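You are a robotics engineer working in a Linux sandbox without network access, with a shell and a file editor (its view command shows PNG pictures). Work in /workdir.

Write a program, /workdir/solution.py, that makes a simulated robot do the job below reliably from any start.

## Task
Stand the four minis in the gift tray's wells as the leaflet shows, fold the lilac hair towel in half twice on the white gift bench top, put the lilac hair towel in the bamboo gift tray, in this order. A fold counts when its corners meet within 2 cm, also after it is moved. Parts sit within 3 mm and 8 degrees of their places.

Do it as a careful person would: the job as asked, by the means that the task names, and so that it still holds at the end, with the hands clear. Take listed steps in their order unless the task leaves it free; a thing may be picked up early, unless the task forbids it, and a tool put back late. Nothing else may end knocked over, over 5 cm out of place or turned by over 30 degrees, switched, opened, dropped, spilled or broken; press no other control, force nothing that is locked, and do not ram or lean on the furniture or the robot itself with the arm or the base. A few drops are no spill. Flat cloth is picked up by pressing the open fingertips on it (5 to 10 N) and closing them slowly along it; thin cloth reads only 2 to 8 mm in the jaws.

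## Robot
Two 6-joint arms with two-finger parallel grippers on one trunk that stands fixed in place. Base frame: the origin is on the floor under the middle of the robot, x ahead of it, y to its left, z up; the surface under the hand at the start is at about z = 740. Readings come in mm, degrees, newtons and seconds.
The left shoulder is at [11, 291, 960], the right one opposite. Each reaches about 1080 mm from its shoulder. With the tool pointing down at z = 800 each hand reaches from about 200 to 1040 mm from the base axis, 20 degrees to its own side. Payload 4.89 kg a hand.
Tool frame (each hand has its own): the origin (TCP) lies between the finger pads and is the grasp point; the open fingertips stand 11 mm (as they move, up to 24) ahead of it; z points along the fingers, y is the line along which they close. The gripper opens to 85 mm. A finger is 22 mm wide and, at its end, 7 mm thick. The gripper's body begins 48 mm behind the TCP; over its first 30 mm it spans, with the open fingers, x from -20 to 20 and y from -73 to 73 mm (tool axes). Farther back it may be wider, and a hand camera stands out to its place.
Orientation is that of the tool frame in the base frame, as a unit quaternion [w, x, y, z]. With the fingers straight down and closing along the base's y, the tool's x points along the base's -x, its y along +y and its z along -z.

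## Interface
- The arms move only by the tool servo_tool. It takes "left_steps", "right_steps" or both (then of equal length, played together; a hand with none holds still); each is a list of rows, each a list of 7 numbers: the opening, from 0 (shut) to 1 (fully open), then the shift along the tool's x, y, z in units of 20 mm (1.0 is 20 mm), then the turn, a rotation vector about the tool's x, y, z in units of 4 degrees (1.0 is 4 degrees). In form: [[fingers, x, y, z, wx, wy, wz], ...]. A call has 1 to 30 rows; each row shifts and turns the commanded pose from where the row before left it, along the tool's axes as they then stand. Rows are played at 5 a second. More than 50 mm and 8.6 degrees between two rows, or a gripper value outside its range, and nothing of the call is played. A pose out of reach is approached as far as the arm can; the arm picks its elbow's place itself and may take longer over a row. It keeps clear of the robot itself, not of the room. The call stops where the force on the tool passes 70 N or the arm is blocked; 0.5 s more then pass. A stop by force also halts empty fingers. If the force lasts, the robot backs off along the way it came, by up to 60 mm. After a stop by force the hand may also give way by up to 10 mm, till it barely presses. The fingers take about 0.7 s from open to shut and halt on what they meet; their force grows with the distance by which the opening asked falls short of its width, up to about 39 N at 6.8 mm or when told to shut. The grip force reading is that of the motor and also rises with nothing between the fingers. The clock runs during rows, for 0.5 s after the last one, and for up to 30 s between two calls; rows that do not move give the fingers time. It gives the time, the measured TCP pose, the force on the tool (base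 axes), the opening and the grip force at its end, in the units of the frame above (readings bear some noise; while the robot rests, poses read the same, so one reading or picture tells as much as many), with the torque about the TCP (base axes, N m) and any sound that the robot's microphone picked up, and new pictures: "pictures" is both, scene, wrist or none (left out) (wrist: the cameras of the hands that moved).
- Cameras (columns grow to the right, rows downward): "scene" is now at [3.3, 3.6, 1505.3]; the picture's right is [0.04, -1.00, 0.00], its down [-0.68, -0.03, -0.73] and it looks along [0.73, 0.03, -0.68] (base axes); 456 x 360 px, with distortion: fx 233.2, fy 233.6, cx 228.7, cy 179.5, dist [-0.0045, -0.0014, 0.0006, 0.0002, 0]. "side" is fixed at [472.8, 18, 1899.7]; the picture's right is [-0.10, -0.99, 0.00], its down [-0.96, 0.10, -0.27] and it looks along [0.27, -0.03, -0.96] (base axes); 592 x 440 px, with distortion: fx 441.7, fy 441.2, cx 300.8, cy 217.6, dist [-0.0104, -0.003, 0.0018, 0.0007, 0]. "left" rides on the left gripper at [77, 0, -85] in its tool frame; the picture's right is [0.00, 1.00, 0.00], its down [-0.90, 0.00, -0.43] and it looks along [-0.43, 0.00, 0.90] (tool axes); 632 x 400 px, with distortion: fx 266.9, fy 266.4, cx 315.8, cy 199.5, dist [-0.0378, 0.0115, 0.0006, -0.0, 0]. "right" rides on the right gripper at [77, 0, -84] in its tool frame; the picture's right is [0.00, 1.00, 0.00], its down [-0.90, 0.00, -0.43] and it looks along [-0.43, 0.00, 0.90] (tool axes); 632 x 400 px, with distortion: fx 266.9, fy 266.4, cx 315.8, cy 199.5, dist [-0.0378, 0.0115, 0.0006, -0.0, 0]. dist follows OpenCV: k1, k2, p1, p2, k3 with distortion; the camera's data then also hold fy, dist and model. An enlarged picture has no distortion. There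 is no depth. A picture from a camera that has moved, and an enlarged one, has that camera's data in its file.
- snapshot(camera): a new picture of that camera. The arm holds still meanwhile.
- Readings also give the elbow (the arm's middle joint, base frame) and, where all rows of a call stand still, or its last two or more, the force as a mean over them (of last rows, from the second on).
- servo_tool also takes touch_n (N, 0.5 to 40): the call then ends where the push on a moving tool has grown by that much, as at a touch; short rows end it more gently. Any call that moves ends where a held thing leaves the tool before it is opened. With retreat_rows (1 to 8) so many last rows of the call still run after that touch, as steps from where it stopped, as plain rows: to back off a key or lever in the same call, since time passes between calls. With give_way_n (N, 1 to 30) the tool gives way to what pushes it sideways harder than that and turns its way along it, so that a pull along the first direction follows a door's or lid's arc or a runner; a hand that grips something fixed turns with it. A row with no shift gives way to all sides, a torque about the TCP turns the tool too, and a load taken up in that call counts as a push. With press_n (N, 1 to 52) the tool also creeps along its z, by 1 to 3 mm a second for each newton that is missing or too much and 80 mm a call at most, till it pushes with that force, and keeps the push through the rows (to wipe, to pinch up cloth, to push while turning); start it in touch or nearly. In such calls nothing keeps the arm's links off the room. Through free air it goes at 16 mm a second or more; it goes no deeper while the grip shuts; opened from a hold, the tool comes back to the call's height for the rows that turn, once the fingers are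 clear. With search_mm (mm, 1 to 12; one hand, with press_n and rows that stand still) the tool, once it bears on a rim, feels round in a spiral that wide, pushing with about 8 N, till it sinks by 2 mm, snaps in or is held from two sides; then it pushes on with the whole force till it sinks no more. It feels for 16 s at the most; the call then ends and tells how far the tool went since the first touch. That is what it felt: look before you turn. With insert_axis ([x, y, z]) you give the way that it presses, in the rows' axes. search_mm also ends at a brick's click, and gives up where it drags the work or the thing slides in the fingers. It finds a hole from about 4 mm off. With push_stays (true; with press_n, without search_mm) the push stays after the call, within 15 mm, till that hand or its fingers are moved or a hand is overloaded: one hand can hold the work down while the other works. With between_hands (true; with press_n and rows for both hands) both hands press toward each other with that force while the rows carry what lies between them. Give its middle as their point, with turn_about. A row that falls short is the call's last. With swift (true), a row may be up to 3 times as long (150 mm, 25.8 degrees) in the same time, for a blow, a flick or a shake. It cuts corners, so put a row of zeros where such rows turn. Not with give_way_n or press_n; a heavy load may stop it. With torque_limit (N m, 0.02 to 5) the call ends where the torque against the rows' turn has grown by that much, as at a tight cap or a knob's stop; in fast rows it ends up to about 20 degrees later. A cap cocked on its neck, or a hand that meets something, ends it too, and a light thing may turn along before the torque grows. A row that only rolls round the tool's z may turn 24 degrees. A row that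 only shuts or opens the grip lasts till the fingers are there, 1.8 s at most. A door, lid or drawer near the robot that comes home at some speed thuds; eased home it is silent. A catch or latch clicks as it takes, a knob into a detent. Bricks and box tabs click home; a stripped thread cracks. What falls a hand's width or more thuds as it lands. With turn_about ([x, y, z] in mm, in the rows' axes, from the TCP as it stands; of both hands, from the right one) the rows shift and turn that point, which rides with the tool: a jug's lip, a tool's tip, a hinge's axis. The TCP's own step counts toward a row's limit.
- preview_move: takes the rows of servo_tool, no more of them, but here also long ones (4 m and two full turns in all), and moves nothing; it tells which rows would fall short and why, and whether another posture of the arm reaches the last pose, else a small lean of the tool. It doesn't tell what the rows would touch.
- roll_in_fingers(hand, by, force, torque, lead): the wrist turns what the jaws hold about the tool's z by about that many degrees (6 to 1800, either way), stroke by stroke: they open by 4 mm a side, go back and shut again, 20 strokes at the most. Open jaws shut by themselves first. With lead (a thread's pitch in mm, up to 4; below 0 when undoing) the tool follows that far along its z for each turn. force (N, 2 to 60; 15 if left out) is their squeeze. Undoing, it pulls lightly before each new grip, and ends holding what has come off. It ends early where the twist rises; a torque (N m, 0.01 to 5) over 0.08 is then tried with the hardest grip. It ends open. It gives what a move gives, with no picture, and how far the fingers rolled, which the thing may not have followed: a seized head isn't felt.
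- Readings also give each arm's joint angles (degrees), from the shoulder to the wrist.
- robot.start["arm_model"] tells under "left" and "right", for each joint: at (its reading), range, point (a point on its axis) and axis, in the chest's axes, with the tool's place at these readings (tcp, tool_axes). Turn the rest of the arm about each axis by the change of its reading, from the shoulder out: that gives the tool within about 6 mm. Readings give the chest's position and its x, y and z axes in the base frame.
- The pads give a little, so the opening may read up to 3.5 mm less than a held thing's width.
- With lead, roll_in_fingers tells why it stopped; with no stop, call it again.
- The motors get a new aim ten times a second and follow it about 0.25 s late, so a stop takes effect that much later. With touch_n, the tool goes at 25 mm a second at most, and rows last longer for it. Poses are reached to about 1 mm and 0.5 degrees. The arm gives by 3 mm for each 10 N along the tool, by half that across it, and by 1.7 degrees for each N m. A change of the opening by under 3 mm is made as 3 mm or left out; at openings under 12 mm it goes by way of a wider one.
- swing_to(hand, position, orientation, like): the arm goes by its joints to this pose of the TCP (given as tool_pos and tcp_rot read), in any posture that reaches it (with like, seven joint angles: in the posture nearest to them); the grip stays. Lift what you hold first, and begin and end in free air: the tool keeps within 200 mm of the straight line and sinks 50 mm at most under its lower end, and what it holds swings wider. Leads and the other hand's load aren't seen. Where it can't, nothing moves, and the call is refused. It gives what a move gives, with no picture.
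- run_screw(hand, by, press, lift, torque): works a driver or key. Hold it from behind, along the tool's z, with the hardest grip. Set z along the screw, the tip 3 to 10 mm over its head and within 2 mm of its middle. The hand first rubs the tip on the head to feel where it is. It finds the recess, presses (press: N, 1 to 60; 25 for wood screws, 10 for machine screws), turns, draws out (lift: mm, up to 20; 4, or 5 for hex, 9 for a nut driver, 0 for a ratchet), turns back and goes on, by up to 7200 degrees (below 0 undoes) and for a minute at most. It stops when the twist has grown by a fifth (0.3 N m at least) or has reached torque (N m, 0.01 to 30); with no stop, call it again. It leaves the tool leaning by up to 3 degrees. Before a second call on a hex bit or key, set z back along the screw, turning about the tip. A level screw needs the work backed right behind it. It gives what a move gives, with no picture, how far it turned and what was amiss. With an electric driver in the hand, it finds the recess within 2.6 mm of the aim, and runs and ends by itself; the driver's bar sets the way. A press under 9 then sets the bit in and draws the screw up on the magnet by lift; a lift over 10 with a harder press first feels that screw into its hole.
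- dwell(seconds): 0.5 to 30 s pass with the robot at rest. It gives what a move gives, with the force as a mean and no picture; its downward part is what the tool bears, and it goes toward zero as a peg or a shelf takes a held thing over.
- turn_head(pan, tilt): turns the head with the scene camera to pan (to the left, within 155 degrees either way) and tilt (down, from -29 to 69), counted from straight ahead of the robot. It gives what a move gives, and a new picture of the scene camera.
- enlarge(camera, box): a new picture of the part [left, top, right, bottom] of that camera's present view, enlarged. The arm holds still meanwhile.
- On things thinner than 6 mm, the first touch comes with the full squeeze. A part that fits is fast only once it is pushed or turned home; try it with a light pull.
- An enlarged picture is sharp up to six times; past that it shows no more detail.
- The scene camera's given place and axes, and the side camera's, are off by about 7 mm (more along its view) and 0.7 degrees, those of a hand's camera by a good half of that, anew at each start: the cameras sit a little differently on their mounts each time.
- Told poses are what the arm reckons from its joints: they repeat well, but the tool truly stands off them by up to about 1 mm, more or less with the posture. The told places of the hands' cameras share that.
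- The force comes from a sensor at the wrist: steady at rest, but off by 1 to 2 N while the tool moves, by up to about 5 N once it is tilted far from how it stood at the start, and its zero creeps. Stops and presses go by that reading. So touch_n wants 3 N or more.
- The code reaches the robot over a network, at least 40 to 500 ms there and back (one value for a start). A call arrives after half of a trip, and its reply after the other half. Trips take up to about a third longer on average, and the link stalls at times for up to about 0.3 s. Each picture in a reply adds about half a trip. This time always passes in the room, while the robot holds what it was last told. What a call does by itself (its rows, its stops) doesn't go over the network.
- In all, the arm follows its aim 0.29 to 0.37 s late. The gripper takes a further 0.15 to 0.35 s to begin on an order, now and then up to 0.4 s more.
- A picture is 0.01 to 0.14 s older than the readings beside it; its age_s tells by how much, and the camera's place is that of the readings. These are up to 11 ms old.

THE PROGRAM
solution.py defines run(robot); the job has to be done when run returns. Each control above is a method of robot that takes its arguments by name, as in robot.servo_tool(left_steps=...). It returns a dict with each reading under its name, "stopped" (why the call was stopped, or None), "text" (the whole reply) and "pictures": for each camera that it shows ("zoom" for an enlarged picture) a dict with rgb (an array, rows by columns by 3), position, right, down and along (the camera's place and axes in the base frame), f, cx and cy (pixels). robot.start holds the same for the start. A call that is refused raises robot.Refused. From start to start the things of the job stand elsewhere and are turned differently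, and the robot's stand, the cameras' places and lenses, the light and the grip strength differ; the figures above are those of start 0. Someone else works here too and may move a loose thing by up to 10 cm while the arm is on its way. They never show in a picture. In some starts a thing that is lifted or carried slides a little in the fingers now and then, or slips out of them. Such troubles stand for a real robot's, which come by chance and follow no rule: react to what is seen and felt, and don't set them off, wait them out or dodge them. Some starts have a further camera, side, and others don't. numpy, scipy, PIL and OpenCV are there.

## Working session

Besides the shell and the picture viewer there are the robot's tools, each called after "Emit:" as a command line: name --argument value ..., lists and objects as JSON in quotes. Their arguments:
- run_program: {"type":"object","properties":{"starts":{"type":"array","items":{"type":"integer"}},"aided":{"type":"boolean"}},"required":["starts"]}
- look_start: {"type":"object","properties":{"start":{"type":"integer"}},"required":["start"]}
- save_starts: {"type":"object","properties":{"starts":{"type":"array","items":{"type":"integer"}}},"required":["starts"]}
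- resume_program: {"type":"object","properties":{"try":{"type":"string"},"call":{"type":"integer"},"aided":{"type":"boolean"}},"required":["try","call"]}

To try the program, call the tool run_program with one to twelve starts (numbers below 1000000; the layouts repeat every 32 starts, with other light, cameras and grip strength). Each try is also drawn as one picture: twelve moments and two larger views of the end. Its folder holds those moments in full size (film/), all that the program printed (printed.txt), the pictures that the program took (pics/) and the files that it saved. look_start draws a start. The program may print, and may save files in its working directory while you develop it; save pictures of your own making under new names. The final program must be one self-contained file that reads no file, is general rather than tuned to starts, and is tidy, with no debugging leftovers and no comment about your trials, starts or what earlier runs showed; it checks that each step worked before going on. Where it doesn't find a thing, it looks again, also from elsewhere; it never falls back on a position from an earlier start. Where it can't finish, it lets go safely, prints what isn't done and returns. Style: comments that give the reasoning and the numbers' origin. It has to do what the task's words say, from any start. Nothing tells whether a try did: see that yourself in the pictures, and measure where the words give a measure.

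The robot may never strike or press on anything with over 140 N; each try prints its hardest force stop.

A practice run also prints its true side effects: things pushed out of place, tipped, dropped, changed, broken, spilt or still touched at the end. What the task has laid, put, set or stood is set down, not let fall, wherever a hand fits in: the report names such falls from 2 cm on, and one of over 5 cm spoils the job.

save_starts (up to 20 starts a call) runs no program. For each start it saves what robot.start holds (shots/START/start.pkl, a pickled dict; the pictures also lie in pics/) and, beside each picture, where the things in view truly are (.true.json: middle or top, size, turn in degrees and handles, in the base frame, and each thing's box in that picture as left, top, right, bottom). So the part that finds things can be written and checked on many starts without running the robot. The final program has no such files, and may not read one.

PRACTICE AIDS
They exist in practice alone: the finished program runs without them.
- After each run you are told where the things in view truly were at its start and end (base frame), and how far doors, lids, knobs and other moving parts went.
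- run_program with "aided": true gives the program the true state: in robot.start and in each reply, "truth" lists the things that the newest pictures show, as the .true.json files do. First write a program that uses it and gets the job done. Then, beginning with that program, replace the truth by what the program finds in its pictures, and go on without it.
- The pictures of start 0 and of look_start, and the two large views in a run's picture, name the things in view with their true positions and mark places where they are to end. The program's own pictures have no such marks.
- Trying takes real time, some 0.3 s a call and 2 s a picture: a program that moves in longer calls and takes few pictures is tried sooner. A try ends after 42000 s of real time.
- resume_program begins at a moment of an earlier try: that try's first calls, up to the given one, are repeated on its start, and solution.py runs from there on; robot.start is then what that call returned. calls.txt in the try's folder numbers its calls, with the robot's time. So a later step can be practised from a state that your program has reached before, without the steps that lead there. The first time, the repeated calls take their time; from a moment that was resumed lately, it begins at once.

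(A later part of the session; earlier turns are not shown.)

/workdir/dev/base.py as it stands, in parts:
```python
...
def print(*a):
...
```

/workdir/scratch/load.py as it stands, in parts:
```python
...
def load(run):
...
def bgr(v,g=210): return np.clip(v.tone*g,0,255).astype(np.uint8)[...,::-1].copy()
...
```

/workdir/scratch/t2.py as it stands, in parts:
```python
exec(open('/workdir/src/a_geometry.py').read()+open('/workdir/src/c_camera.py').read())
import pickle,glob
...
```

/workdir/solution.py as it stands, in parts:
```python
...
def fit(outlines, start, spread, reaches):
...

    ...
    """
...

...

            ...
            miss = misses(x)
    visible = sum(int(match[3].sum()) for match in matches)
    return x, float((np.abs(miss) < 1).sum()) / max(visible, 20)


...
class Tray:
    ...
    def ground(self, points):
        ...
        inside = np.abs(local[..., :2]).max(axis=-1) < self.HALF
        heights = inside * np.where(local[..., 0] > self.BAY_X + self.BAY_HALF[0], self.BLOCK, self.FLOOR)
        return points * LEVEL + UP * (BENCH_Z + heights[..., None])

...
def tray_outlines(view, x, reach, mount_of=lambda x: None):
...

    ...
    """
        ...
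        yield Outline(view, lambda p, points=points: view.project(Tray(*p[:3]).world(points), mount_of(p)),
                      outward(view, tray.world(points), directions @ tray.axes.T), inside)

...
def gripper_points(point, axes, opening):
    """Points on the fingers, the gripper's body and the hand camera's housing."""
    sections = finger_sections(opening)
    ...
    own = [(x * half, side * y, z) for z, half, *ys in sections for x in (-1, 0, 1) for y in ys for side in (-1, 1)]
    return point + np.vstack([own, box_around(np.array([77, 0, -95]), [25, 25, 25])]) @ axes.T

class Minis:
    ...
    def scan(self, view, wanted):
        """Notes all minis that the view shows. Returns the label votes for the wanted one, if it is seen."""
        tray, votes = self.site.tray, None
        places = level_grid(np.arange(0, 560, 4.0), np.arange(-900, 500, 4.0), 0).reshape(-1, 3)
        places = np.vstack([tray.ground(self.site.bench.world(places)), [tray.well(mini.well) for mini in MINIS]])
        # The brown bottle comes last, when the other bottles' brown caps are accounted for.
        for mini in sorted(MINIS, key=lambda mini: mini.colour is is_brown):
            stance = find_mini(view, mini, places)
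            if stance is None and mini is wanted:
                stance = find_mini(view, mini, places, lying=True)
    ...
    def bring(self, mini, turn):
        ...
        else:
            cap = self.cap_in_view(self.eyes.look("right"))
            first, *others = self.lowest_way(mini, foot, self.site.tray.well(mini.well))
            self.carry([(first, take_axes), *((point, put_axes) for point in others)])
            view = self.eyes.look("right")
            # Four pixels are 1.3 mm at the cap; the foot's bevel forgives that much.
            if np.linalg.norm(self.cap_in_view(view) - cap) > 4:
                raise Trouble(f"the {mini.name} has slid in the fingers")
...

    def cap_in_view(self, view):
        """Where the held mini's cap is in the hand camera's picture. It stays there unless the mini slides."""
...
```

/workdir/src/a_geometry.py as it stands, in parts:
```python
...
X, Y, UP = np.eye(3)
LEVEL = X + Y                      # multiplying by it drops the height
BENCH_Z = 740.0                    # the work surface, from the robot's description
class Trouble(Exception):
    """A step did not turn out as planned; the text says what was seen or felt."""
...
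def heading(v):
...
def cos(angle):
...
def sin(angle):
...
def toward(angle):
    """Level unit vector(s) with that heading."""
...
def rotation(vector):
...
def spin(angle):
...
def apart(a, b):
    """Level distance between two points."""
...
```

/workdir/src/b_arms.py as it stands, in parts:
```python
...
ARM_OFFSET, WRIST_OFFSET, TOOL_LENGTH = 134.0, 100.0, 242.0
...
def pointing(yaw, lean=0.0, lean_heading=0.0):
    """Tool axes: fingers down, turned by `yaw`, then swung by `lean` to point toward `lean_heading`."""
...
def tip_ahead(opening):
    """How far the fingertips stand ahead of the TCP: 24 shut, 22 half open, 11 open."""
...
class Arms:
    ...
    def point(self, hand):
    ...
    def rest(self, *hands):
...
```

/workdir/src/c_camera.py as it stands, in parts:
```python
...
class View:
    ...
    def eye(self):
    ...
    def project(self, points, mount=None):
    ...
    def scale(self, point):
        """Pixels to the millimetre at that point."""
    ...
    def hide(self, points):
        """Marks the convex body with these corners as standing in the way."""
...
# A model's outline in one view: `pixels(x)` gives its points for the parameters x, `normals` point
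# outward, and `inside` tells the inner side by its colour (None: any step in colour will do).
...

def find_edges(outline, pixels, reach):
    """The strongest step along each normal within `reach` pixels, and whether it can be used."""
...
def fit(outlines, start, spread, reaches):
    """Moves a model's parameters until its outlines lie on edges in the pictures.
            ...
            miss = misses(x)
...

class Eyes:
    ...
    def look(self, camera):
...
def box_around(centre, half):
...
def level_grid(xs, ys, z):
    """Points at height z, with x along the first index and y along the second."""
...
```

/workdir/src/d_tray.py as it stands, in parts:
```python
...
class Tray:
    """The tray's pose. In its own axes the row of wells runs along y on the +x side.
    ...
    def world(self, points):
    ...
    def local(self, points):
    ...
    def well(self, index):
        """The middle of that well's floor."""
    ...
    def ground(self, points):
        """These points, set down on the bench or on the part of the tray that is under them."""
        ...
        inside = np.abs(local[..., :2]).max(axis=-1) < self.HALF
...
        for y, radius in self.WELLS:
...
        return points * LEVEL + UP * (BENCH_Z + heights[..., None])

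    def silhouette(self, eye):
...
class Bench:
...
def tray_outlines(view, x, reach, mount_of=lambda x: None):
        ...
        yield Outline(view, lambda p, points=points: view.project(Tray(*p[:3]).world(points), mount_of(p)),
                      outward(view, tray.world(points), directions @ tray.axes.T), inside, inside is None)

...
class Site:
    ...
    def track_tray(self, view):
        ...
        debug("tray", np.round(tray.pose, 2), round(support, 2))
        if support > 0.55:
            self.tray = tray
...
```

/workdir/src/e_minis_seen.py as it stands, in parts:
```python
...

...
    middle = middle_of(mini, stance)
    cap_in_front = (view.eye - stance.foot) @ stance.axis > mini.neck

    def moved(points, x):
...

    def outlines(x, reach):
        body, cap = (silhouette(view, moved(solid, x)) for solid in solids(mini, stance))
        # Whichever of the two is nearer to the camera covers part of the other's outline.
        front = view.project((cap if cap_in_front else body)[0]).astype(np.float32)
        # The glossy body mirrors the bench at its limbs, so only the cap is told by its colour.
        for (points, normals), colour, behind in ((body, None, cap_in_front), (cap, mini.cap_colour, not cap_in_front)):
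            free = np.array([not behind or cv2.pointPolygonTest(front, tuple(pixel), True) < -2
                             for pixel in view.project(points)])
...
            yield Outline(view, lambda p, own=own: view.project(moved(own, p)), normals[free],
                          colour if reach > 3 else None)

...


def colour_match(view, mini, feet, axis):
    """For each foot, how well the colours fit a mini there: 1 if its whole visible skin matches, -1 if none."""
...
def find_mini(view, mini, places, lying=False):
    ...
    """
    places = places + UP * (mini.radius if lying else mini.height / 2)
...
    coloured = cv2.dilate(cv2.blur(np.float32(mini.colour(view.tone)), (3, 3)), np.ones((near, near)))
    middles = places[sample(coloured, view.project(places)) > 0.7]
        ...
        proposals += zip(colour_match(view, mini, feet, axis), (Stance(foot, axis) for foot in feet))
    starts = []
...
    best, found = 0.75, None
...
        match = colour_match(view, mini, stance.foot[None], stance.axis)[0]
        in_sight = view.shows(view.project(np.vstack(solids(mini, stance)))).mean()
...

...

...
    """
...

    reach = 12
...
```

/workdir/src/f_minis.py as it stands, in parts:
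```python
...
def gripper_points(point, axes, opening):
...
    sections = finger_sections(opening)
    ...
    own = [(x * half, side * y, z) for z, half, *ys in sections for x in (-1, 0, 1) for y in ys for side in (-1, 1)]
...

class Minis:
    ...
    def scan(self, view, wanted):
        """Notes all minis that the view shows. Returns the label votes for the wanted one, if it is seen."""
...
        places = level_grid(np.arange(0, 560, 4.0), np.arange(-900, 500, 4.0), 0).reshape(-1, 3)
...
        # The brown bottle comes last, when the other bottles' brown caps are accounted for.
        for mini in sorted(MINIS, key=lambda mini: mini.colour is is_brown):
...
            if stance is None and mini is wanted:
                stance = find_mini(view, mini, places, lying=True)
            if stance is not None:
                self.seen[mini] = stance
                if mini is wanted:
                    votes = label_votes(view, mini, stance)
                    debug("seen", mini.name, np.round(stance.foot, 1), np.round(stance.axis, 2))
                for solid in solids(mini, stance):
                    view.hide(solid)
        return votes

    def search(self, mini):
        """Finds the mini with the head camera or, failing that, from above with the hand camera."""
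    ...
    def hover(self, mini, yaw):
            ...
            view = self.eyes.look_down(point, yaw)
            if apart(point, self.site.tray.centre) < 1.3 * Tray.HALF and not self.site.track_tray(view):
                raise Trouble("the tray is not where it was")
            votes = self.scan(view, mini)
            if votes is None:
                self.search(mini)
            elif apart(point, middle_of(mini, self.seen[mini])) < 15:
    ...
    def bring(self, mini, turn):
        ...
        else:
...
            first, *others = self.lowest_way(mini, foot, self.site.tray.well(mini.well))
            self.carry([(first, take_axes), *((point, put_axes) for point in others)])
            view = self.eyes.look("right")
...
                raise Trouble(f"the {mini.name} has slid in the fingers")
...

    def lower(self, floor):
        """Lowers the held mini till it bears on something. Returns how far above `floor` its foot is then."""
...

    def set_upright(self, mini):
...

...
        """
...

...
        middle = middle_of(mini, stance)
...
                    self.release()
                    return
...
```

View /workdir/scratch/m.png

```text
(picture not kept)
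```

```bash
cd /workdir && python3 - <<'EOF'
p='src/e_minis_seen.py'; s=open(p).read()
a=s.index('def fit_mini'); b=s.index('def colour_match')
s=s[:a]+'''def fit_mini(view, mini, stance):
    """Refines a stance on the mini's outline: it may shift on the ground and, if it lies, turn."""
    middle = middle_of(mini, stance)
    cap_in_front = (view.eye - stance.foot) @ stance.axis > mini.neck

    def moved(points, x):
        return (points - middle) @ spin(x[2]).T + middle + x * LEVEL

    def outlines(x, reach):
        body, cap = (silhouette(view, moved(solid, x)) for solid in solids(mini, stance))
        # Whichever of the two is nearer to the camera covers part of the other's outline.
        front = view.project((cap if cap_in_front else body)[0]).astype(np.float32)
        # The glossy body mirrors the bench at its limbs, so only the cap is told by its colour.
        for (points, normals), colour, behind in ((body, None, cap_in_front), (cap, mini.cap_colour, not cap_in_front)):
            free = np.array([not behind or cv2.pointPolygonTest(front, tuple(pixel), True) < -2
                             for pixel in view.project(points)])
            own = (points[free] - moved(middle, x)) @ spin(x[2]) + middle
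            yield Outline(view, lambda p, own=own: view.project(moved(own, p)), normals[free],
                          colour if reach > 3 else None)

    x, support = fit(outlines, np.zeros(3), [9, 9, 0.01 if is_upright(stance) else 15], (6, 3, 2))
    return Stance(moved(stance.foot, x), spin(x[2]) @ stance.axis), support


'''+s[b:]
a=s.index('    best, found = 0.75, None'); b=s.index('        match = colour_match(view, mini, stance.foot[None]')
s=s[:a]+'''    starts = []
    for _, stance in sorted(proposals, key=lambda proposal: -proposal[0]):
        # Four at most from one spot, so that a look-alike cannot crowd out the rest.
        if len(starts) < 16 and sum(apart(stance.foot, other.foot) < 40 for other in starts) < 4:
            starts.append(stance)
    best, found = 0.75, None
    for stance, support in (fit_mini(view, mini, start) for start in starts):
'''+s[b:]
s+='''

def slide_between(before, after, body):
    """By how many pixels a held body, given by its points at the first view, has moved in the second.

    Light and background change on the way, so only the directions of edges are compared.
    """
    def directions(view):
        logs = cv2.GaussianBlur(np.log(view.tone + 0.05), (0, 0), 1.0)
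        down, right = np.gradient(logs, axis=(0, 1))
        doubled = np.stack([(right ** 2 - down ** 2).sum(axis=2), (2 * right * down).sum(axis=2)], axis=2)
        return np.float32(doubled / (np.linalg.norm(doubled, axis=2, keepdims=True) + 0.04 ** 2))

    reach = 12
    mask = np.zeros_like(before.hidden)
    cv2.fillConvexPoly(mask, cv2.convexHull(before.project(body).astype(np.int32)), 1.0)
    mask = cv2.dilate(mask, np.ones((5, 5))) * (1 - before.hidden)
    pattern = (directions(before) * mask[..., None])[reach:-reach, reach:-reach]
    likeness = cv2.matchTemplate(directions(after), pattern, cv2.TM_CCORR) / (pattern ** 2).sum()
    _, best, _, place = cv2.minMaxLoc(likeness)
    debug("slide", np.subtract(place, reach), round(best, 2), round(float(likeness[reach + 5, reach]), 2))
    return np.hypot(*np.subtract(place, reach)) if best > 0.3 else reach
'''
open(p,'w').write(s)

p='src/c_camera.py'; s=open(p).read()
s=s.replace('''(None: any step in colour will do).
Outline = namedtuple("Outline", "view pixels normals inside")''','''(None: any step in colour will do).
# An `optional` outline may be covered, so it helps a fit but does not count in its support.
Outline = namedtuple("Outline", "view pixels normals inside optional", defaults=(False,))''')
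s=s.replace('''    visible = sum(int(match[3].sum()) for match in matches)
    return x, float((np.abs(miss) < 1).sum()) / max(visible, 20)''','''    counted = np.concatenate([np.full(found.sum(), not o.optional) for o, _, found, _ in matches])
    in_sight = sum(int(visible.sum()) for o, _, _, visible in matches if not o.optional)
    return x, float((np.abs(miss[counted]) < 1).sum()) / max(in_sight, 20)''')
open(p,'w').write(s)

p='src/d_tray.py'; s=open(p).read()
s=s.replace("directions @ tray.axes.T), inside)","directions @ tray.axes.T), inside, inside is None)")
s=s.replace('''        heights = inside * np.where(local[..., 0] > self.BAY_X + self.BAY_HALF[0], self.BLOCK, self.FLOOR)
''','''        on_block = local[..., 0] > self.BAY_X + self.BAY_HALF[0]
        for y, radius in self.WELLS:
            on_block &= np.hypot(local[..., 0] - self.WELL_X, local[..., 1] - y) > radius + 8
        heights = inside * np.where(on_block, self.BLOCK, self.FLOOR)
''')
open(p,'w').write(s)

p='src/f_minis.py'; s=open(p).read()
a=s.index('    def cap_in_view'); b=s.index('    def lower(self')
s=s[:a]+s[b:]
s=s.replace('''            cap = self.cap_in_view(self.eyes.look("right"))
''','''            before, body = self.eyes.look("right"), np.vstack(solids(mini, self.seen[mini]))
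''').replace('''            # Four pixels are 1.3 mm at the cap; the foot's bevel forgives that much.
            if np.linalg.norm(self.cap_in_view(view) - cap) > 4:''','''            if slide_between(before, view, body) > 2.5:     # about 1 mm, which the foot's bevel forgives''')
s=s.replace('''        places = np.vstack([tray.ground(self.site.bench.world(places)), [tray.well(mini.well) for mini in MINIS]])
''','''        places = self.site.tray.ground(self.site.bench.world(places))
''').replace("        tray, votes = self.site.tray, None\n","        votes = None\n")
s=s.replace('''            stance = find_mini(view, mini, places)
''','''            stance = None
            if mini in self.seen:
                stance = find_mini(view, mini, places[np.hypot(*(places - self.seen[mini].foot).T[:2]) < 12])
            stance = stance or find_mini(view, mini, places)
''')
a=s.index('    def set_upright')
s=s[:a]+'''    def set_upright(self, mini):
        """Takes a toppled mini with the tool leaning toward its foot and stands it in the tray's compartment.

        Where there is no room to lean, it is first laid there, turned so that there is.
        """
        def grip(middle, axis, lean, yaw):
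            axes = pointing(heading(axis) + yaw, lean, heading(-axis))
            rise = 3 + tip_ahead(0) * cos(lean) + 11 * sin(lean) - mini.radius     # the tips stay 3 above the ground
            return middle - axes[:, 2] * rise / cos(lean), axes

        stance, place = self.seen[mini], self.site.tray.world([Tray.BAY_X, 0, Tray.FLOOR])
        middle = middle_of(mini, stance)
        for lean, yaw in ((60, 0), (0, 0), (0, 180)):
            pick, take_axes = grip(middle, stance.axis, lean, yaw)
            for turn in sorted(range(-180, 180, 15), key=abs):
                swing = spin(turn) @ rotation(np.cross(stance.axis, UP) * (90 if lean else 0))
                axis, goal = swing @ stance.axis, place + UP * (mini.height / 2 if lean else mini.radius)
                poses = [(pick, take_axes), (goal + swing @ (pick - middle), swing @ take_axes)]
                if not lean:
                    poses.append(grip(goal, axis, 60, 0))
                if min(self.room_for(mini, *pose) for pose in poses) > 4:
                    debug("set upright", lean, yaw, turn)
                    self.take(mini, pick, take_axes)
                    foot, put_axes = goal - axis * mini.height / 2, poses[1][1]
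                    self.carry([(stance.foot + UP * 130, take_axes), (foot + UP * 130, put_axes), (foot + UP * 10, put_axes)])
                    self.lower(foot[2] - 5)
                    self.release()
                    return
        raise Trouble(f"there is no room for the fingers round the toppled {mini.name}")
'''
s=s.replace('''    """Points on the fingers, the gripper's body and the hand camera's housing."""''','''    """Points on the fingers, the hand camera's housing, and the gripper's body up to the wrist."""''')
s=s.replace('''    return point + np.vstack([own, box_around(np.array([77, 0, -95]), [25, 25, 25])]) @ axes.T''','''    camera = box_around(np.array([77, 0, -95]), [25, 25, 25])
    body = [toward(np.arange(0, 360, 45.0)) * 45 - UP * z for z in np.linspace(90, TOOL_LENGTH + 50, 8)]
    return point + np.vstack([own, camera, *body]) @ axes.T''')
open(p,'w').write(s)
p='src/e_minis_seen.py'; s=open(p).read()
s=s.replace('''    places = places + UP * (mini.radius if lying else mini.height / 2)
    near = 2 * int(view.scale(places.mean(axis=0)) * mini.radius) + 3
''','''    places = places + UP * (mini.radius if lying else mini.height / 2)
    near = 2 * int(view.focal[0] / (view.eye[2] - BENCH_Z) * mini.radius) + 3
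''')
open(p,'w').write(s)
EOF
cat > scratch/t6.py <<'EOF'
exec(open('/workdir/scratch/load.py').read())
V=load('016_start18'); W=load('016_start4')
debug=lambda *a,**k: print(*a)
for S,i,k in ((V,12,0),(V,19,1),(V,25,1),(V,31,1),(V,50,2),(W,12,0),(W,20,1),(W,28,2),(W,36,3)):
    v=S[i]; m=MINIS[k]; p,R=v.arms.point('right'),v.arms.axes('right'); st=Stance(p+R@[0,0,m.hold],-R[:,2])
    slide_between(v,S[i+1],np.vstack(solids(m,st)))
g=level_grid(np.arange(600,1160,4.),np.arange(-900,500,4.),740).reshape(-1,3)
for i in (38,41):
    t0=time.time(); print(find_mini(V[i],MINIS[2],g),time.time()-t0); t0=time.time(); print(find_mini(V[i],MINIS[2],g,True),time.time()-t0)
print(fit_tray(W[38],Tray(802,-175,-88.6),(20,6,3,2))[1],fit_tray(W[37],Tray(802,-175,-88.6),(20,6,3,2))[1])
EOF
python3 scratch/t6.py
```

```text
slide [0 0] 0.76 0.26
slide [0 0] 0.71 0.28
slide [0 0] 0.78 0.26
slide [0 0] 0.76 0.27
slide [0 0] 0.57 0.26
slide [0 0] 0.68 0.27
slide [0 0] 0.73 0.34
slide [0 0] 0.67 0.3
slide [0 0] 0.75 0.2
  mini brown hair oil [ 946.52 -458.13  740.  ] 0.9 0.2
  mini brown hair oil [ 946.52 -458.14  740.  ] 0.91 0.2
Stance(foot=array([ 946.52, -458.14,  740.  ]), axis=array([0., 0., 1.])) 1.063546895980835
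None 4.395740985870361
  mini brown hair oil [ 946.94 -457.73  740.  ] 0.81 0.31
  mini brown hair oil [ 946.94 -457.73  740.  ] 0.82 0.31
Stance(foot=array([ 946.94, -457.73,  740.  ]), axis=array([0., 0., 1.])) 1.1509525775909424
  mini brown hair oil [ 810.08 -326.15  753.  ] 0.42 0.72
  mini brown hair oil [ 808.15 -319.7   753.  ] 0.57 0.67
Stance(foot=array([ 808.15, -319.7 ,  753.  ]), axis=array([-0.55,  0.84,  0.  ])) 5.143381834030151
0.6896551724137931 0.4897959183673469
```

```bash
cd /workdir && python3 - <<'EOF'
p='src/f_minis.py'; s=open(p).read()
a=s.index('            if stance is not None:\n                self.seen[mini] = stance'); b=s.index('        return votes\n\n    def search')
s=s[:a]+'''            if stance is not None:
                self.seen[mini] = stance
                if mini is wanted:
                    votes = label_votes(view, mini, stance)
                    debug("seen", mini.name, np.round(stance.foot, 1), "" if is_upright(stance) else stance.axis)
            for solid in solids(mini, self.seen[mini]) if mini in self.seen else ():
                view.hide(solid)
'''+s[b:]
s=s.replace('''            if apart(point, self.site.tray.centre) < 1.3 * Tray.HALF and not self.site.track_tray(view):
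                raise Trouble("the tray is not where it was")
            votes = self.scan(view, mini)
            if votes is None:''','''            votes = self.scan(view, mini)
            over_tray = apart(point, self.site.tray.centre) < 1.1 * Tray.HALF
            if votes is None or over_tray and not self.site.track_tray(view):''')
open(p,'w').write(s)
EOF
sed -i 's/if best > 0.3 else reach/if best > 0.4 else reach/' src/e_minis_seen.py; sed -i 's/support > 0.55/support > 0.45/' src/d_tray.py; python3 tools/build.py dev
```

```text
1219 lines
```

Emit:
run_program --starts '[66,80,101,137,1003,2575,3212,5009]'

```text
start 66: the program ran to its end; ended at 454 s after 195 calls; force stops 0; side effects: none; picture: runs/017_start66/film.png
truly, at the start (base frame, mm): bamboo gift tray middle [880.0, -323.0, 756.0], turned -179.0 degrees; green mini shampoo bottle middle [825.0, -618.0, 784.0], turned 72.0 degrees; orange mini conditioner bottle middle [754.0, -571.0, 784.0], turned -126.0 degrees; brown mini hair oil bottle middle [934.0, -571.0, 774.0], turned 179.0 degrees; pink mini hair mask jar middle [860.0, -541.0, 763.0], turned 100.0 degrees; lilac hair towel middle [880.0, 70.0, 743.0], its own corners [[698.0, -118.0, 743.0], [985.0, -171.0, 743.0], [1065.0, 260.0, 743.0], [771.0, 312.0, 745.0]], 99% lying open; white gift bench top top [960.0, -100.0, 740.0], turned -90.0 degrees; bamboo gift tray top [912.0, -322.0, 746.0], turned -179.0 degrees
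truly, at the end (base frame, mm): bamboo gift tray middle [880.0, -323.0, 756.0], turned -179.0 degrees; green mini shampoo bottle middle [784.0, -416.0, 790.0], turned 178.0 degrees; orange mini conditioner bottle middle [782.0, -356.0, 790.0], turned -178.0 degrees; brown mini hair oil bottle middle [782.0, -298.0, 780.0], turned -179.0 degrees; pink mini hair mask jar middle [782.0, -236.0, 769.0], turned -179.0 degrees; lilac hair towel middle [880.0, 70.0, 743.0], its own corners [[698.0, -118.0, 743.0], [985.0, -171.0, 743.0], [1065.0, 260.0, 743.0], [771.0, 312.0, 745.0]], 99% lying open; white gift bench top top [960.0, -100.0, 740.0], turned -90.0 degrees; bamboo gift tray top [912.0, -322.0, 746.0], turned -179.0 degrees
Trouble: the views of the tray do not agree
Trouble: the views of the tray do not agree
Trouble: the views of the tray do not agree
Trouble: the green shampoo is not where it was
Trouble: the tray is not where it was

start 80: the program ran to its end; ended at 329 s after 110 calls; force stops 0; side effects: none; picture: runs/017_start80/film.png
truly, at the start (base frame, mm): bamboo gift tray middle [809.0, -225.0, 756.0], turned 90.0 degrees; green mini shampoo bottle middle [828.0, -513.0, 784.0], turned -34.0 degrees; orange mini conditioner bottle middle [693.0, -501.0, 784.0], turned 90.0 degrees; brown mini hair oil bottle middle [957.0, -425.0, 774.0], turned 5.0 degrees; pink mini hair mask jar middle [814.0, -429.0, 763.0], turned 78.0 degrees; lilac hair towel middle [859.0, 237.0, 743.0], its own corners [[689.0, 38.0, 743.0], [978.0, 3.0, 743.0], [1033.0, 438.0, 743.0], [736.0, 472.0, 745.0]], 99% lying open; white gift bench top top [960.0, 0.0, 740.0], turned -90.0 degrees; bamboo gift tray top [809.0, -257.0, 746.0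], turned 90.0 degrees
truly, at the end (base frame, mm): bamboo gift tray middle [809.0, -225.0, 756.0], turned 90.0 degrees; green mini shampoo bottle middle [828.0, -513.0, 784.0], turned -34.0 degrees; orange mini conditioner bottle middle [693.0, -501.0, 784.0], turned 90.0 degrees; brown mini hair oil bottle middle [957.0, -425.0, 774.0], turned 5.0 degrees; pink mini hair mask jar middle [814.0, -429.0, 763.0], turned 78.0 degrees; lilac hair towel middle [859.0, 237.0, 743.0], its own corners [[689.0, 38.0, 743.0], [978.0, 3.0, 743.0], [1033.0, 438.0, 743.0], [736.0, 472.0, 745.0]], 99% lying open; white gift bench top top [960.0, 0.0, 740.0], turned -90.0 degrees; bamboo gift tray top [809.0, -257.0, 746.0], turned 90.0 degrees
Trouble: the green shampoo is not where it was
Trouble: the green shampoo is not where it was
Trouble: the green shampoo is not where it was

start 101: the program ran to its end; ended at 200 s after 77 calls; force stops 0; side effects: none; picture: runs/017_start101/film.png
truly, at the start (base frame, mm): bamboo gift tray middle [779.0, -293.0, 756.0], turned -90.0 degrees; green mini shampoo bottle middle [864.0, -547.0, 784.0], turned -151.0 degrees; orange mini conditioner bottle middle [713.0, -571.0, 784.0], turned 143.0 degrees; brown mini hair oil bottle middle [818.0, -492.0, 774.0], turned 11.0 degrees; pink mini hair mask jar middle [946.0, -507.0, 763.0], turned 19.0 degrees; lilac hair towel middle [845.0, 141.0, 743.0], its own corners [[656.0, -40.0, 743.0], [941.0, -104.0, 743.0], [1038.0, 324.0, 743.0], [746.0, 387.0, 745.0]], 99% lying open; white gift bench top top [910.0, -50.0, 740.0], turned -90.0 degrees; bamboo gift tray top [780.0, -261.0, 746.0], turned -90.0 degrees
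truly, at the end (base frame, mm): bamboo gift tray middle [779.0, -293.0, 756.0], turned -90.0 degrees; green mini shampoo bottle middle [864.0, -547.0, 784.0], turned -151.0 degrees; orange mini conditioner bottle middle [713.0, -571.0, 784.0], turned 143.0 degrees; brown mini hair oil bottle middle [818.0, -492.0, 774.0], turned 11.0 degrees; pink mini hair mask jar middle [946.0, -507.0, 763.0], turned 19.0 degrees; lilac hair towel middle [845.0, 141.0, 743.0], its own corners [[656.0, -40.0, 743.0], [941.0, -104.0, 743.0], [1038.0, 324.0, 743.0], [746.0, 387.0, 745.0]], 99% lying open; white gift bench top top [910.0, -50.0, 740.0], turned -90.0 degrees; bamboo gift tray top [780.0, -261.0, 746.0], turned -90.0 degrees
Trouble: the green shampoo is not where it was
Trouble: the green shampoo is not where it was
Trouble: the green shampoo is not where it was

start 137: the program ran to its end; ended at 277 s after 109 calls; force stops 0; side effects: none; picture: runs/017_start137/film.png
truly, at the start (base frame, mm): bamboo gift tray middle [837.0, -249.0, 756.0], turned -89.0 degrees; green mini shampoo bottle middle [693.0, -440.0, 784.0], turned 82.0 degrees; orange mini conditioner bottle middle [665.0, -387.0, 784.0], turned -174.0 degrees; brown mini hair oil bottle middle [851.0, -450.0, 774.0], turned 77.0 degrees; pink mini hair mask jar middle [927.0, -435.0, 763.0], turned -15.0 degrees; lilac hair towel middle [880.0, 218.0, 743.0], its own corners [[777.0, -23.0, 743.0], [1064.0, 30.0, 743.0], [986.0, 462.0, 743.0], [692.0, 405.0, 745.0]], 99% lying open; white gift bench top top [910.0, 0.0, 740.0], turned -90.0 degrees; bamboo gift tray top [837.0, -218.0, 746.0], turned -89.0 degrees
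truly, at the end (base frame, mm): bamboo gift tray middle [837.0, -249.0, 756.0], turned -89.0 degrees; green mini shampoo bottle middle [693.0, -440.0, 784.0], turned 82.0 degrees; orange mini conditioner bottle middle [665.0, -387.0, 784.0], turned -174.0 degrees; brown mini hair oil bottle middle [851.0, -450.0, 774.0], turned 77.0 degrees; pink mini hair mask jar middle [927.0, -435.0, 763.0], turned -15.0 degrees; lilac hair towel middle [880.0, 218.0, 743.0], its own corners [[777.0, -23.0, 743.0], [1064.0, 30.0, 743.0], [986.0, 462.0, 743.0], [692.0, 405.0, 745.0]], 99% lying open; white gift bench top top [910.0, 0.0, 740.0], turned -90.0 degrees; bamboo gift tray top [837.0, -218.0, 746.0], turned -89.0 degrees
Trouble: the views of the tray do not agree
Trouble: the views of the tray do not agree
Trouble: the views of the tray do not agree
Trouble: the green shampoo is not where it was
Trouble: the green shampoo is not where it was
Trouble: the green shampoo is not where it was

start 1003: the program ran to its end; ended at 199 s after 83 calls; force stops 0; side effects: none; picture: runs/017_start1003/film.png
truly, at the start (base frame, mm): bamboo gift tray middle [826.0, -246.0, 756.0], turned -92.0 degrees; green mini shampoo bottle middle [771.0, -533.0, 784.0], turned -178.0 degrees; orange mini conditioner bottle middle [762.0, -428.0, 784.0], turned 160.0 degrees; brown mini hair oil bottle middle [647.0, -385.0, 774.0], turned -66.0 degrees; pink mini hair mask jar middle [853.0, -501.0, 763.0], turned -60.0 degrees; lilac hair towel middle [871.0, 233.0, 743.0], its own corners [[696.0, 38.0, 743.0], [985.0, -4.0, 743.0], [1049.0, 430.0, 743.0], [754.0, 471.0, 745.0]], 99% lying open; white gift bench top top [910.0, 0.0, 740.0], turned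 -90.0 degrees; bamboo gift tray top [828.0, -215.0, 746.0], turned -92.0 degrees
truly, at the end (base frame, mm): bamboo gift tray middle [826.0, -246.0, 756.0], turned -92.0 degrees; green mini shampoo bottle middle [771.0, -533.0, 784.0], turned -178.0 degrees; orange mini conditioner bottle middle [762.0, -428.0, 784.0], turned 160.0 degrees; brown mini hair oil bottle middle [647.0, -385.0, 774.0], turned -66.0 degrees; pink mini hair mask jar middle [853.0, -501.0, 763.0], turned -60.0 degrees; lilac hair towel middle [871.0, 233.0, 743.0], its own corners [[696.0, 38.0, 743.0], [985.0, -4.0, 743.0], [1049.0, 430.0, 743.0], [754.0, 471.0, 745.0]], 99% lying open; white gift bench top top [910.0, 0.0, 740.0], turned -90.0 degrees; bamboo gift tray top [828.0, -215.0, 746.0], turned -92.0 degrees
Trouble: the green shampoo is not where it was
Trouble: the green shampoo is not where it was
Trouble: the green shampoo is not where it was

start 2575: the program ran to its end; ended at 173 s after 77 calls; force stops 0; side effects: none; picture: runs/017_start2575/film.png
truly, at the start (base frame, mm): bamboo gift tray middle [794.0, -171.0, 756.0], turned -90.0 degrees; green mini shampoo bottle middle [747.0, -354.0, 784.0], turned 7.0 degrees; orange mini conditioner bottle middle [649.0, -421.0, 784.0], turned -8.0 degrees; brown mini hair oil bottle middle [774.0, -452.0, 774.0], turned 40.0 degrees; pink mini hair mask jar middle [859.0, -369.0, 763.0], turned 94.0 degrees; lilac hair towel middle [875.0, 264.0, 743.0], its own corners [[716.0, 56.0, 743.0], [1008.0, 37.0, 743.0], [1037.0, 474.0, 743.0], [738.0, 491.0, 745.0]], 99% lying open; white gift bench top top [910.0, 50.0, 740.0], turned -90.0 degrees; bamboo gift tray top [794.0, -140.0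, 746.0], turned -90.0 degrees
truly, at the end (base frame, mm): bamboo gift tray middle [794.0, -171.0, 756.0], turned -90.0 degrees; green mini shampoo bottle middle [747.0, -354.0, 784.0], turned 7.0 degrees; orange mini conditioner bottle middle [649.0, -421.0, 784.0], turned -8.0 degrees; brown mini hair oil bottle middle [774.0, -452.0, 774.0], turned 40.0 degrees; pink mini hair mask jar middle [859.0, -369.0, 763.0], turned 94.0 degrees; lilac hair towel middle [875.0, 264.0, 743.0], its own corners [[716.0, 56.0, 743.0], [1008.0, 37.0, 743.0], [1037.0, 474.0, 743.0], [738.0, 491.0, 745.0]], 99% lying open; white gift bench top top [910.0, 50.0, 740.0], turned -90.0 degrees; bamboo gift tray top [794.0, -140.0, 746.0], turned -90.0 degrees
Trouble: the green shampoo is not where it was
Trouble: the green shampoo is not where it was
Trouble: the green shampoo is not where it was

start 3212: the program ran to its end; ended at 335 s after 108 calls; force stops 0; side effects: none; picture: runs/017_start3212/film.png
truly, at the start (base frame, mm): bamboo gift tray middle [791.0, -143.0, 756.0], turned -101.0 degrees; green mini shampoo bottle middle [845.0, -380.0, 784.0], turned -161.0 degrees; orange mini conditioner bottle middle [686.0, -399.0, 784.0], turned -29.0 degrees; brown mini hair oil bottle middle [978.0, -436.0, 774.0], turned -35.0 degrees; pink mini hair mask jar middle [765.0, -415.0, 763.0], turned -54.0 degrees; lilac hair towel middle [848.0, 332.0, 743.0], its own corners [[638.0, 175.0, 743.0], [913.0, 77.0, 743.0], [1061.0, 490.0, 743.0], [779.0, 588.0, 745.0]], 99% lying open; white gift bench top top [910.0, 100.0, 740.0], turned -90.0 degrees; bamboo gift tray top [797.0, -112.0, 746.0], turned -101.0 degrees
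truly, at the end (base frame, mm): bamboo gift tray middle [791.0, -143.0, 756.0], turned -101.0 degrees; green mini shampoo bottle middle [797.0, -111.0, 790.0], turned -107.0 degrees; orange mini conditioner bottle middle [686.0, -399.0, 784.0], turned -29.0 degrees; brown mini hair oil bottle middle [978.0, -436.0, 774.0], turned -35.0 degrees; pink mini hair mask jar middle [765.0, -415.0, 763.0], turned -54.0 degrees; lilac hair towel middle [848.0, 332.0, 743.0], its own corners [[638.0, 175.0, 743.0], [913.0, 77.0, 743.0], [1061.0, 490.0, 743.0], [779.0, 588.0, 745.0]], 99% lying open; white gift bench top top [910.0, 100.0, 740.0], turned -90.0 degrees; bamboo gift tray top [797.0, -112.0, 746.0], turned -101.0 degrees
Trouble: the tray is not where it was
Trouble: the green shampoo is not where it was
Trouble: the green shampoo is not where it was

start 5009: the program ran to its end; ended at 284 s after 106 calls; force stops 0; side effects: none; picture: runs/017_start5009/film.png
truly, at the start (base frame, mm): bamboo gift tray middle [838.0, -130.0, 756.0], turned -94.0 degrees; green mini shampoo bottle middle [945.0, -368.0, 784.0], turned -128.0 degrees; orange mini conditioner bottle middle [907.0, -446.0, 784.0], turned 100.0 degrees; brown mini hair oil bottle middle [693.0, -397.0, 774.0], turned -34.0 degrees; pink mini hair mask jar middle [852.0, -336.0, 763.0], turned 172.0 degrees; lilac hair towel middle [818.0, 293.0, 743.0], its own corners [[626.0, 115.0, 743.0], [909.0, 46.0, 743.0], [1014.0, 472.0, 743.0], [723.0, 541.0, 745.0]], 99% lying open; white gift bench top top [910.0, 100.0, 740.0], turned -90.0 degrees; bamboo gift tray top [840.0, -99.0, 746.0], turned -94.0 degrees
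truly, at the end (base frame, mm): bamboo gift tray middle [838.0, -130.0, 756.0], turned -94.0 degrees; green mini shampoo bottle middle [841.0, -99.0, 790.0], turned -96.0 degrees; orange mini conditioner bottle middle [907.0, -446.0, 784.0], turned 100.0 degrees; brown mini hair oil bottle middle [693.0, -397.0, 774.0], turned -34.0 degrees; pink mini hair mask jar middle [852.0, -336.0, 763.0], turned 172.0 degrees; lilac hair towel middle [818.0, 293.0, 743.0], its own corners [[626.0, 115.0, 743.0], [909.0, 46.0, 743.0], [1014.0, 472.0, 743.0], [723.0, 541.0, 745.0]], 99% lying open; white gift bench top top [910.0, 100.0, 740.0], turned -90.0 degrees; bamboo gift tray top [840.0, -99.0, 746.0], turned -94.0 degrees
Trouble: the tray is not where it was
Trouble: the green shampoo is not where it was
Trouble: the green shampoo is not where it was
```

```bash
cd /workdir; for s in 101 5009 137; do grep -v "well side" runs/017_start$s/log.txt | cut -c1-150 | head -12; echo; done; sed -n '/def scan/,/def inspect/p' src/f_minis.py
```

```text
[c13 p7 t24] calibrated [ 779.4  -293.34  -90.52  600.7    -0.02   -2.6     1.09   -3.06   -0.36    0.09    0.12   -1.29   -4.24   -2.3     0.28   -0.
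[c16 p9 t26] seen green shampoo [ 864.8 -549.   740. ] 
[c22 p12 t47] seen green shampoo [ 864.9 -549.1  740. ] 
[c28 p15 t66] seen green shampoo [ 864.8 -549.   740. ] 
[c34 p18 t83] seen green shampoo [ 864.9 -549.   740. ] 
[c34 p18 t83] TROUBLE the green shampoo is not where it was
[c37 p20 t87] seen green shampoo [ 864.9 -549.1  740. ] 
[c43 p23 t104] seen green shampoo [ 864.8 -549.   740. ] 
[c49 p26 t122] seen green shampoo [ 864.8 -549.   740. ] 
[c55 p29 t139] seen green shampoo [ 864.8 -549.   740. ] 
[c55 p29 t139] TROUBLE the green shampoo is not where it was
[c58 p31 t143] seen green shampoo [ 864.9 -549.1  740. ] 

[c13 p7 t23] calibrated [ 838.98 -130.73  -94.19  601.58    0.06    1.01    0.25    0.02   -0.33   -0.      0.01   -1.69  -11.67   16.62    0.32   -0.
[c16 p9 t25] seen green shampoo [ 946.3 -367.7  740. ] 
[c18 p10 t33] seen green shampoo [ 945.1 -368.1  740. ] 
[c18 p10 t33] label 143.5 2.5
[c18 p10 t33] plan 32.230765454800974 0.0 0 31
[c20 p11 t39] seen green shampoo [ 945.6 -368.   740. ] 
[c26 p13 t50] slide [0 0] 0.75 0.26
[c26 p13 t50] tray [ 838.36 -130.6   -94.22] 0.41
[c26 p13 t50] TROUBLE the tray is not where it was
[c28 p13 t58] lowered [-83.85 136.09   0.  ] [-0.4, -0.6, 0.4]
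[c38 p17 t81] seen green shampoo [841.8 -98.9 746. ] 
[c48 p22 t112] seen green shampoo [841.8 -99.1 746. ] 

[c13 p7 t25] calibrated [ 836.84 -248.93  -89.24  600.06   -0.     -1.71   -2.65    2.68    0.02    0.09   -0.06   -3.06   -7.47    5.27   -0.97   -0.
[c13 p7 t25] TROUBLE the views of the tray do not agree
[c26 p14 t49] calibrated [ 836.77 -248.83  -89.22  600.08   -0.03   -1.6    -3.      2.65   -0.01    0.08   -0.07   -3.31   -7.63    5.2    -0.98   -0
[c26 p14 t49] TROUBLE the views of the tray do not agree
[c39 p21 t73] calibrated [ 836.74 -249.16  -89.22  600.16   -0.05   -1.63   -2.49    2.8     0.02    0.09   -0.03   -2.89   -8.09    4.92   -0.99   -0
[c39 p21 t73] TROUBLE the views of the tray do not agree
[c42 p23 t74] seen green shampoo [ 693.6 -440.7  740. ] 
[c44 p24 t83] seen green shampoo [ 692.4 -440.8  740. ] 
[c44 p24 t83] label -7.5 1.5
[c44 p24 t83] plan -171.85419973759787 -0.0 0 18
[c50 p27 t102] seen green shampoo [ 693.6 -440.7  740. ] 
[c56 p30 t120] seen green shampoo [ 693.6 -440.7  740. ] 

    def scan(self, view, wanted):
        """Notes all minis that the view shows. Returns the label votes for the wanted one, if it is seen."""
        votes = None
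        places = level_grid(np.arange(0, 560, 4.0), np.arange(-900, 500, 4.0), 0).reshape(-1, 3)
        places = self.site.tray.ground(self.site.bench.world(places))
        # The brown bottle comes last, when the other bottles' brown caps are accounted for.
        for mini in sorted(MINIS, key=lambda mini: mini.colour is is_brown):
            stance = None
            if mini in self.seen:
                stance = find_mini(view, mini, places[np.hypot(*(places - self.seen[mini].foot).T[:2]) < 12])
            stance = stance or find_mini(view, mini, places)
            if stance is None and mini is wanted:
                stance = find_mini(view, mini, places, lying=True)
            if stance is not None:
                self.seen[mini] = stance
                if mini is wanted:
                    votes = label_votes(view, mini, stance)
                    debug("seen", mini.name, np.round(stance.foot, 1), "" if is_upright(stance) else stance.axis)
            for solid in solids(mini, self.seen[mini]) if mini in self.seen else ():
                view.hide(solid)
        return votes

    def search(self, mini):
        """Finds the mini with the head camera or, failing that, from above with the hand camera."""
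        self.arms.rest("right")
        if self.scan(self.site.overview(), mini) is not None:
            return
        for x, y in ((-60, -230), (-60, 0), (-160, -380), (60, -380), (-100, 250)):
            view = self.eyes.look_down(self.site.tray.centre + [x, y, 230], 0)
            if self.scan(view, mini) is not None:
                return
        raise Trouble(f"the {mini.name} is not in sight")

    def hover(self, mini, yaw):
        """Looks at the mini from right above it, which gives its place within a millimetre."""
        for _ in range(3):
            point = at_height(middle_of(mini, self.seen[mini]), HOVER_Z)
            view = self.eyes.look_down(point, yaw)
            votes = self.scan(view, mini)
            over_tray = apart(point, self.site.tray.centre) < 1.1 * Tray.HALF
            if votes is None or over_tray and not self.site.track_tray(view):
                self.search(mini)
            elif apart(point, middle_of(mini, self.seen[mini])) < 15:
                return votes
        raise Trouble(f"the {mini.name} is not where it was")

    def inspect(self, mini):
```

```bash
cd /workdir && cat > scratch/t6.py <<'EOF'
exec(open('/workdir/scratch/load.py').read())
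ims=[]
for run,pose,idx in (('017_start137',(836.84,-248.93,-89.24),(2,3,4,5)),('017_start5009',(838.98,-130.73,-94.19),(13,)),('017_start66',(880,-323,-179.2),(2,3,4,5))):
    V=load(run)
    for i in idx:
        v=V[i]; t,su=fit_tray(v,Tray(*pose),(3,2)); o=next(tray_outlines(v,t.pose,2)); P=o.pixels(t.pose); e,f,vis=find_edges(o,P,2); r=((e-P)*o.normals).sum(1)
        print(run,i,round(su,2),[(int(vis[k:k+32].sum()),int(f[k:k+32].sum()),round(float(np.median(r[k:k+32][f[k:k+32]])),1) if f[k:k+32].any() else None) for k in range(0,128,32)])
        if su<0.62:
            im=bgr(v)
            for p,a,b in zip(P,f&(abs(r)<1),vis):
                if b: cv2.circle(im,tuple(np.round(p).astype(int).tolist()),1,(0,200,0) if a else (0,0,255),-1)
            ims.append(im)
montage(ims,3,'scratch/m.png')
EOF
python3 scratch/t6.py; python3 -c "
import json,glob; print(glob.glob('/workdir/shots/5/*'), glob.glob('/workdir/shots/5/pics/*')[:4])"
```

```text
017_start137 2 0.59 [(32, 13, -0.1), (32, 4, -0.0), (32, 31, -0.2), (32, 32, -0.2)]
017_start137 3 0.39 [(32, 21, 1.2), (16, 7, 1.6), (0, 0, None), (23, 23, -0.1)]
017_start137 4 0.52 [(24, 11, 0.9), (23, 15, 1.0), (26, 26, -0.0), (0, 0, None)]
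017_start137 5 0.94 [(0, 0, None), (21, 16, 0.1), (30, 30, -0.0), (27, 27, 0.1)]
017_start5009 13 0.34 [(16, 1, 1.7), (8, 3, -0.1), (8, 8, 0.0), (0, 0, None)]
017_start66 2 0.87 [(32, 32, -0.4), (32, 29, -0.0), (32, 20, -0.5), (32, 32, -0.1)]
017_start66 3 0.81 [(26, 26, -0.2), (32, 30, -0.0), (19, 12, 1.1), (0, 0, None)]
017_start66 4 0.6 [(0, 0, None), (25, 20, 0.1), (23, 16, 1.4), (24, 20, 0.1)]
017_start66 5 0.73 [(23, 23, -0.0), (0, 0, None), (18, 7, 1.1), (32, 28, -0.1)]
['/workdir/shots/5/start.pkl', '/workdir/shots/5/pics'] ['/workdir/shots/5/pics/000_scene.png', '/workdir/shots/5/pics/000_left.json', '/workdir/shots/5/pics/000_left.png', '/workdir/shots/5/pics/000_side.true.json']
```

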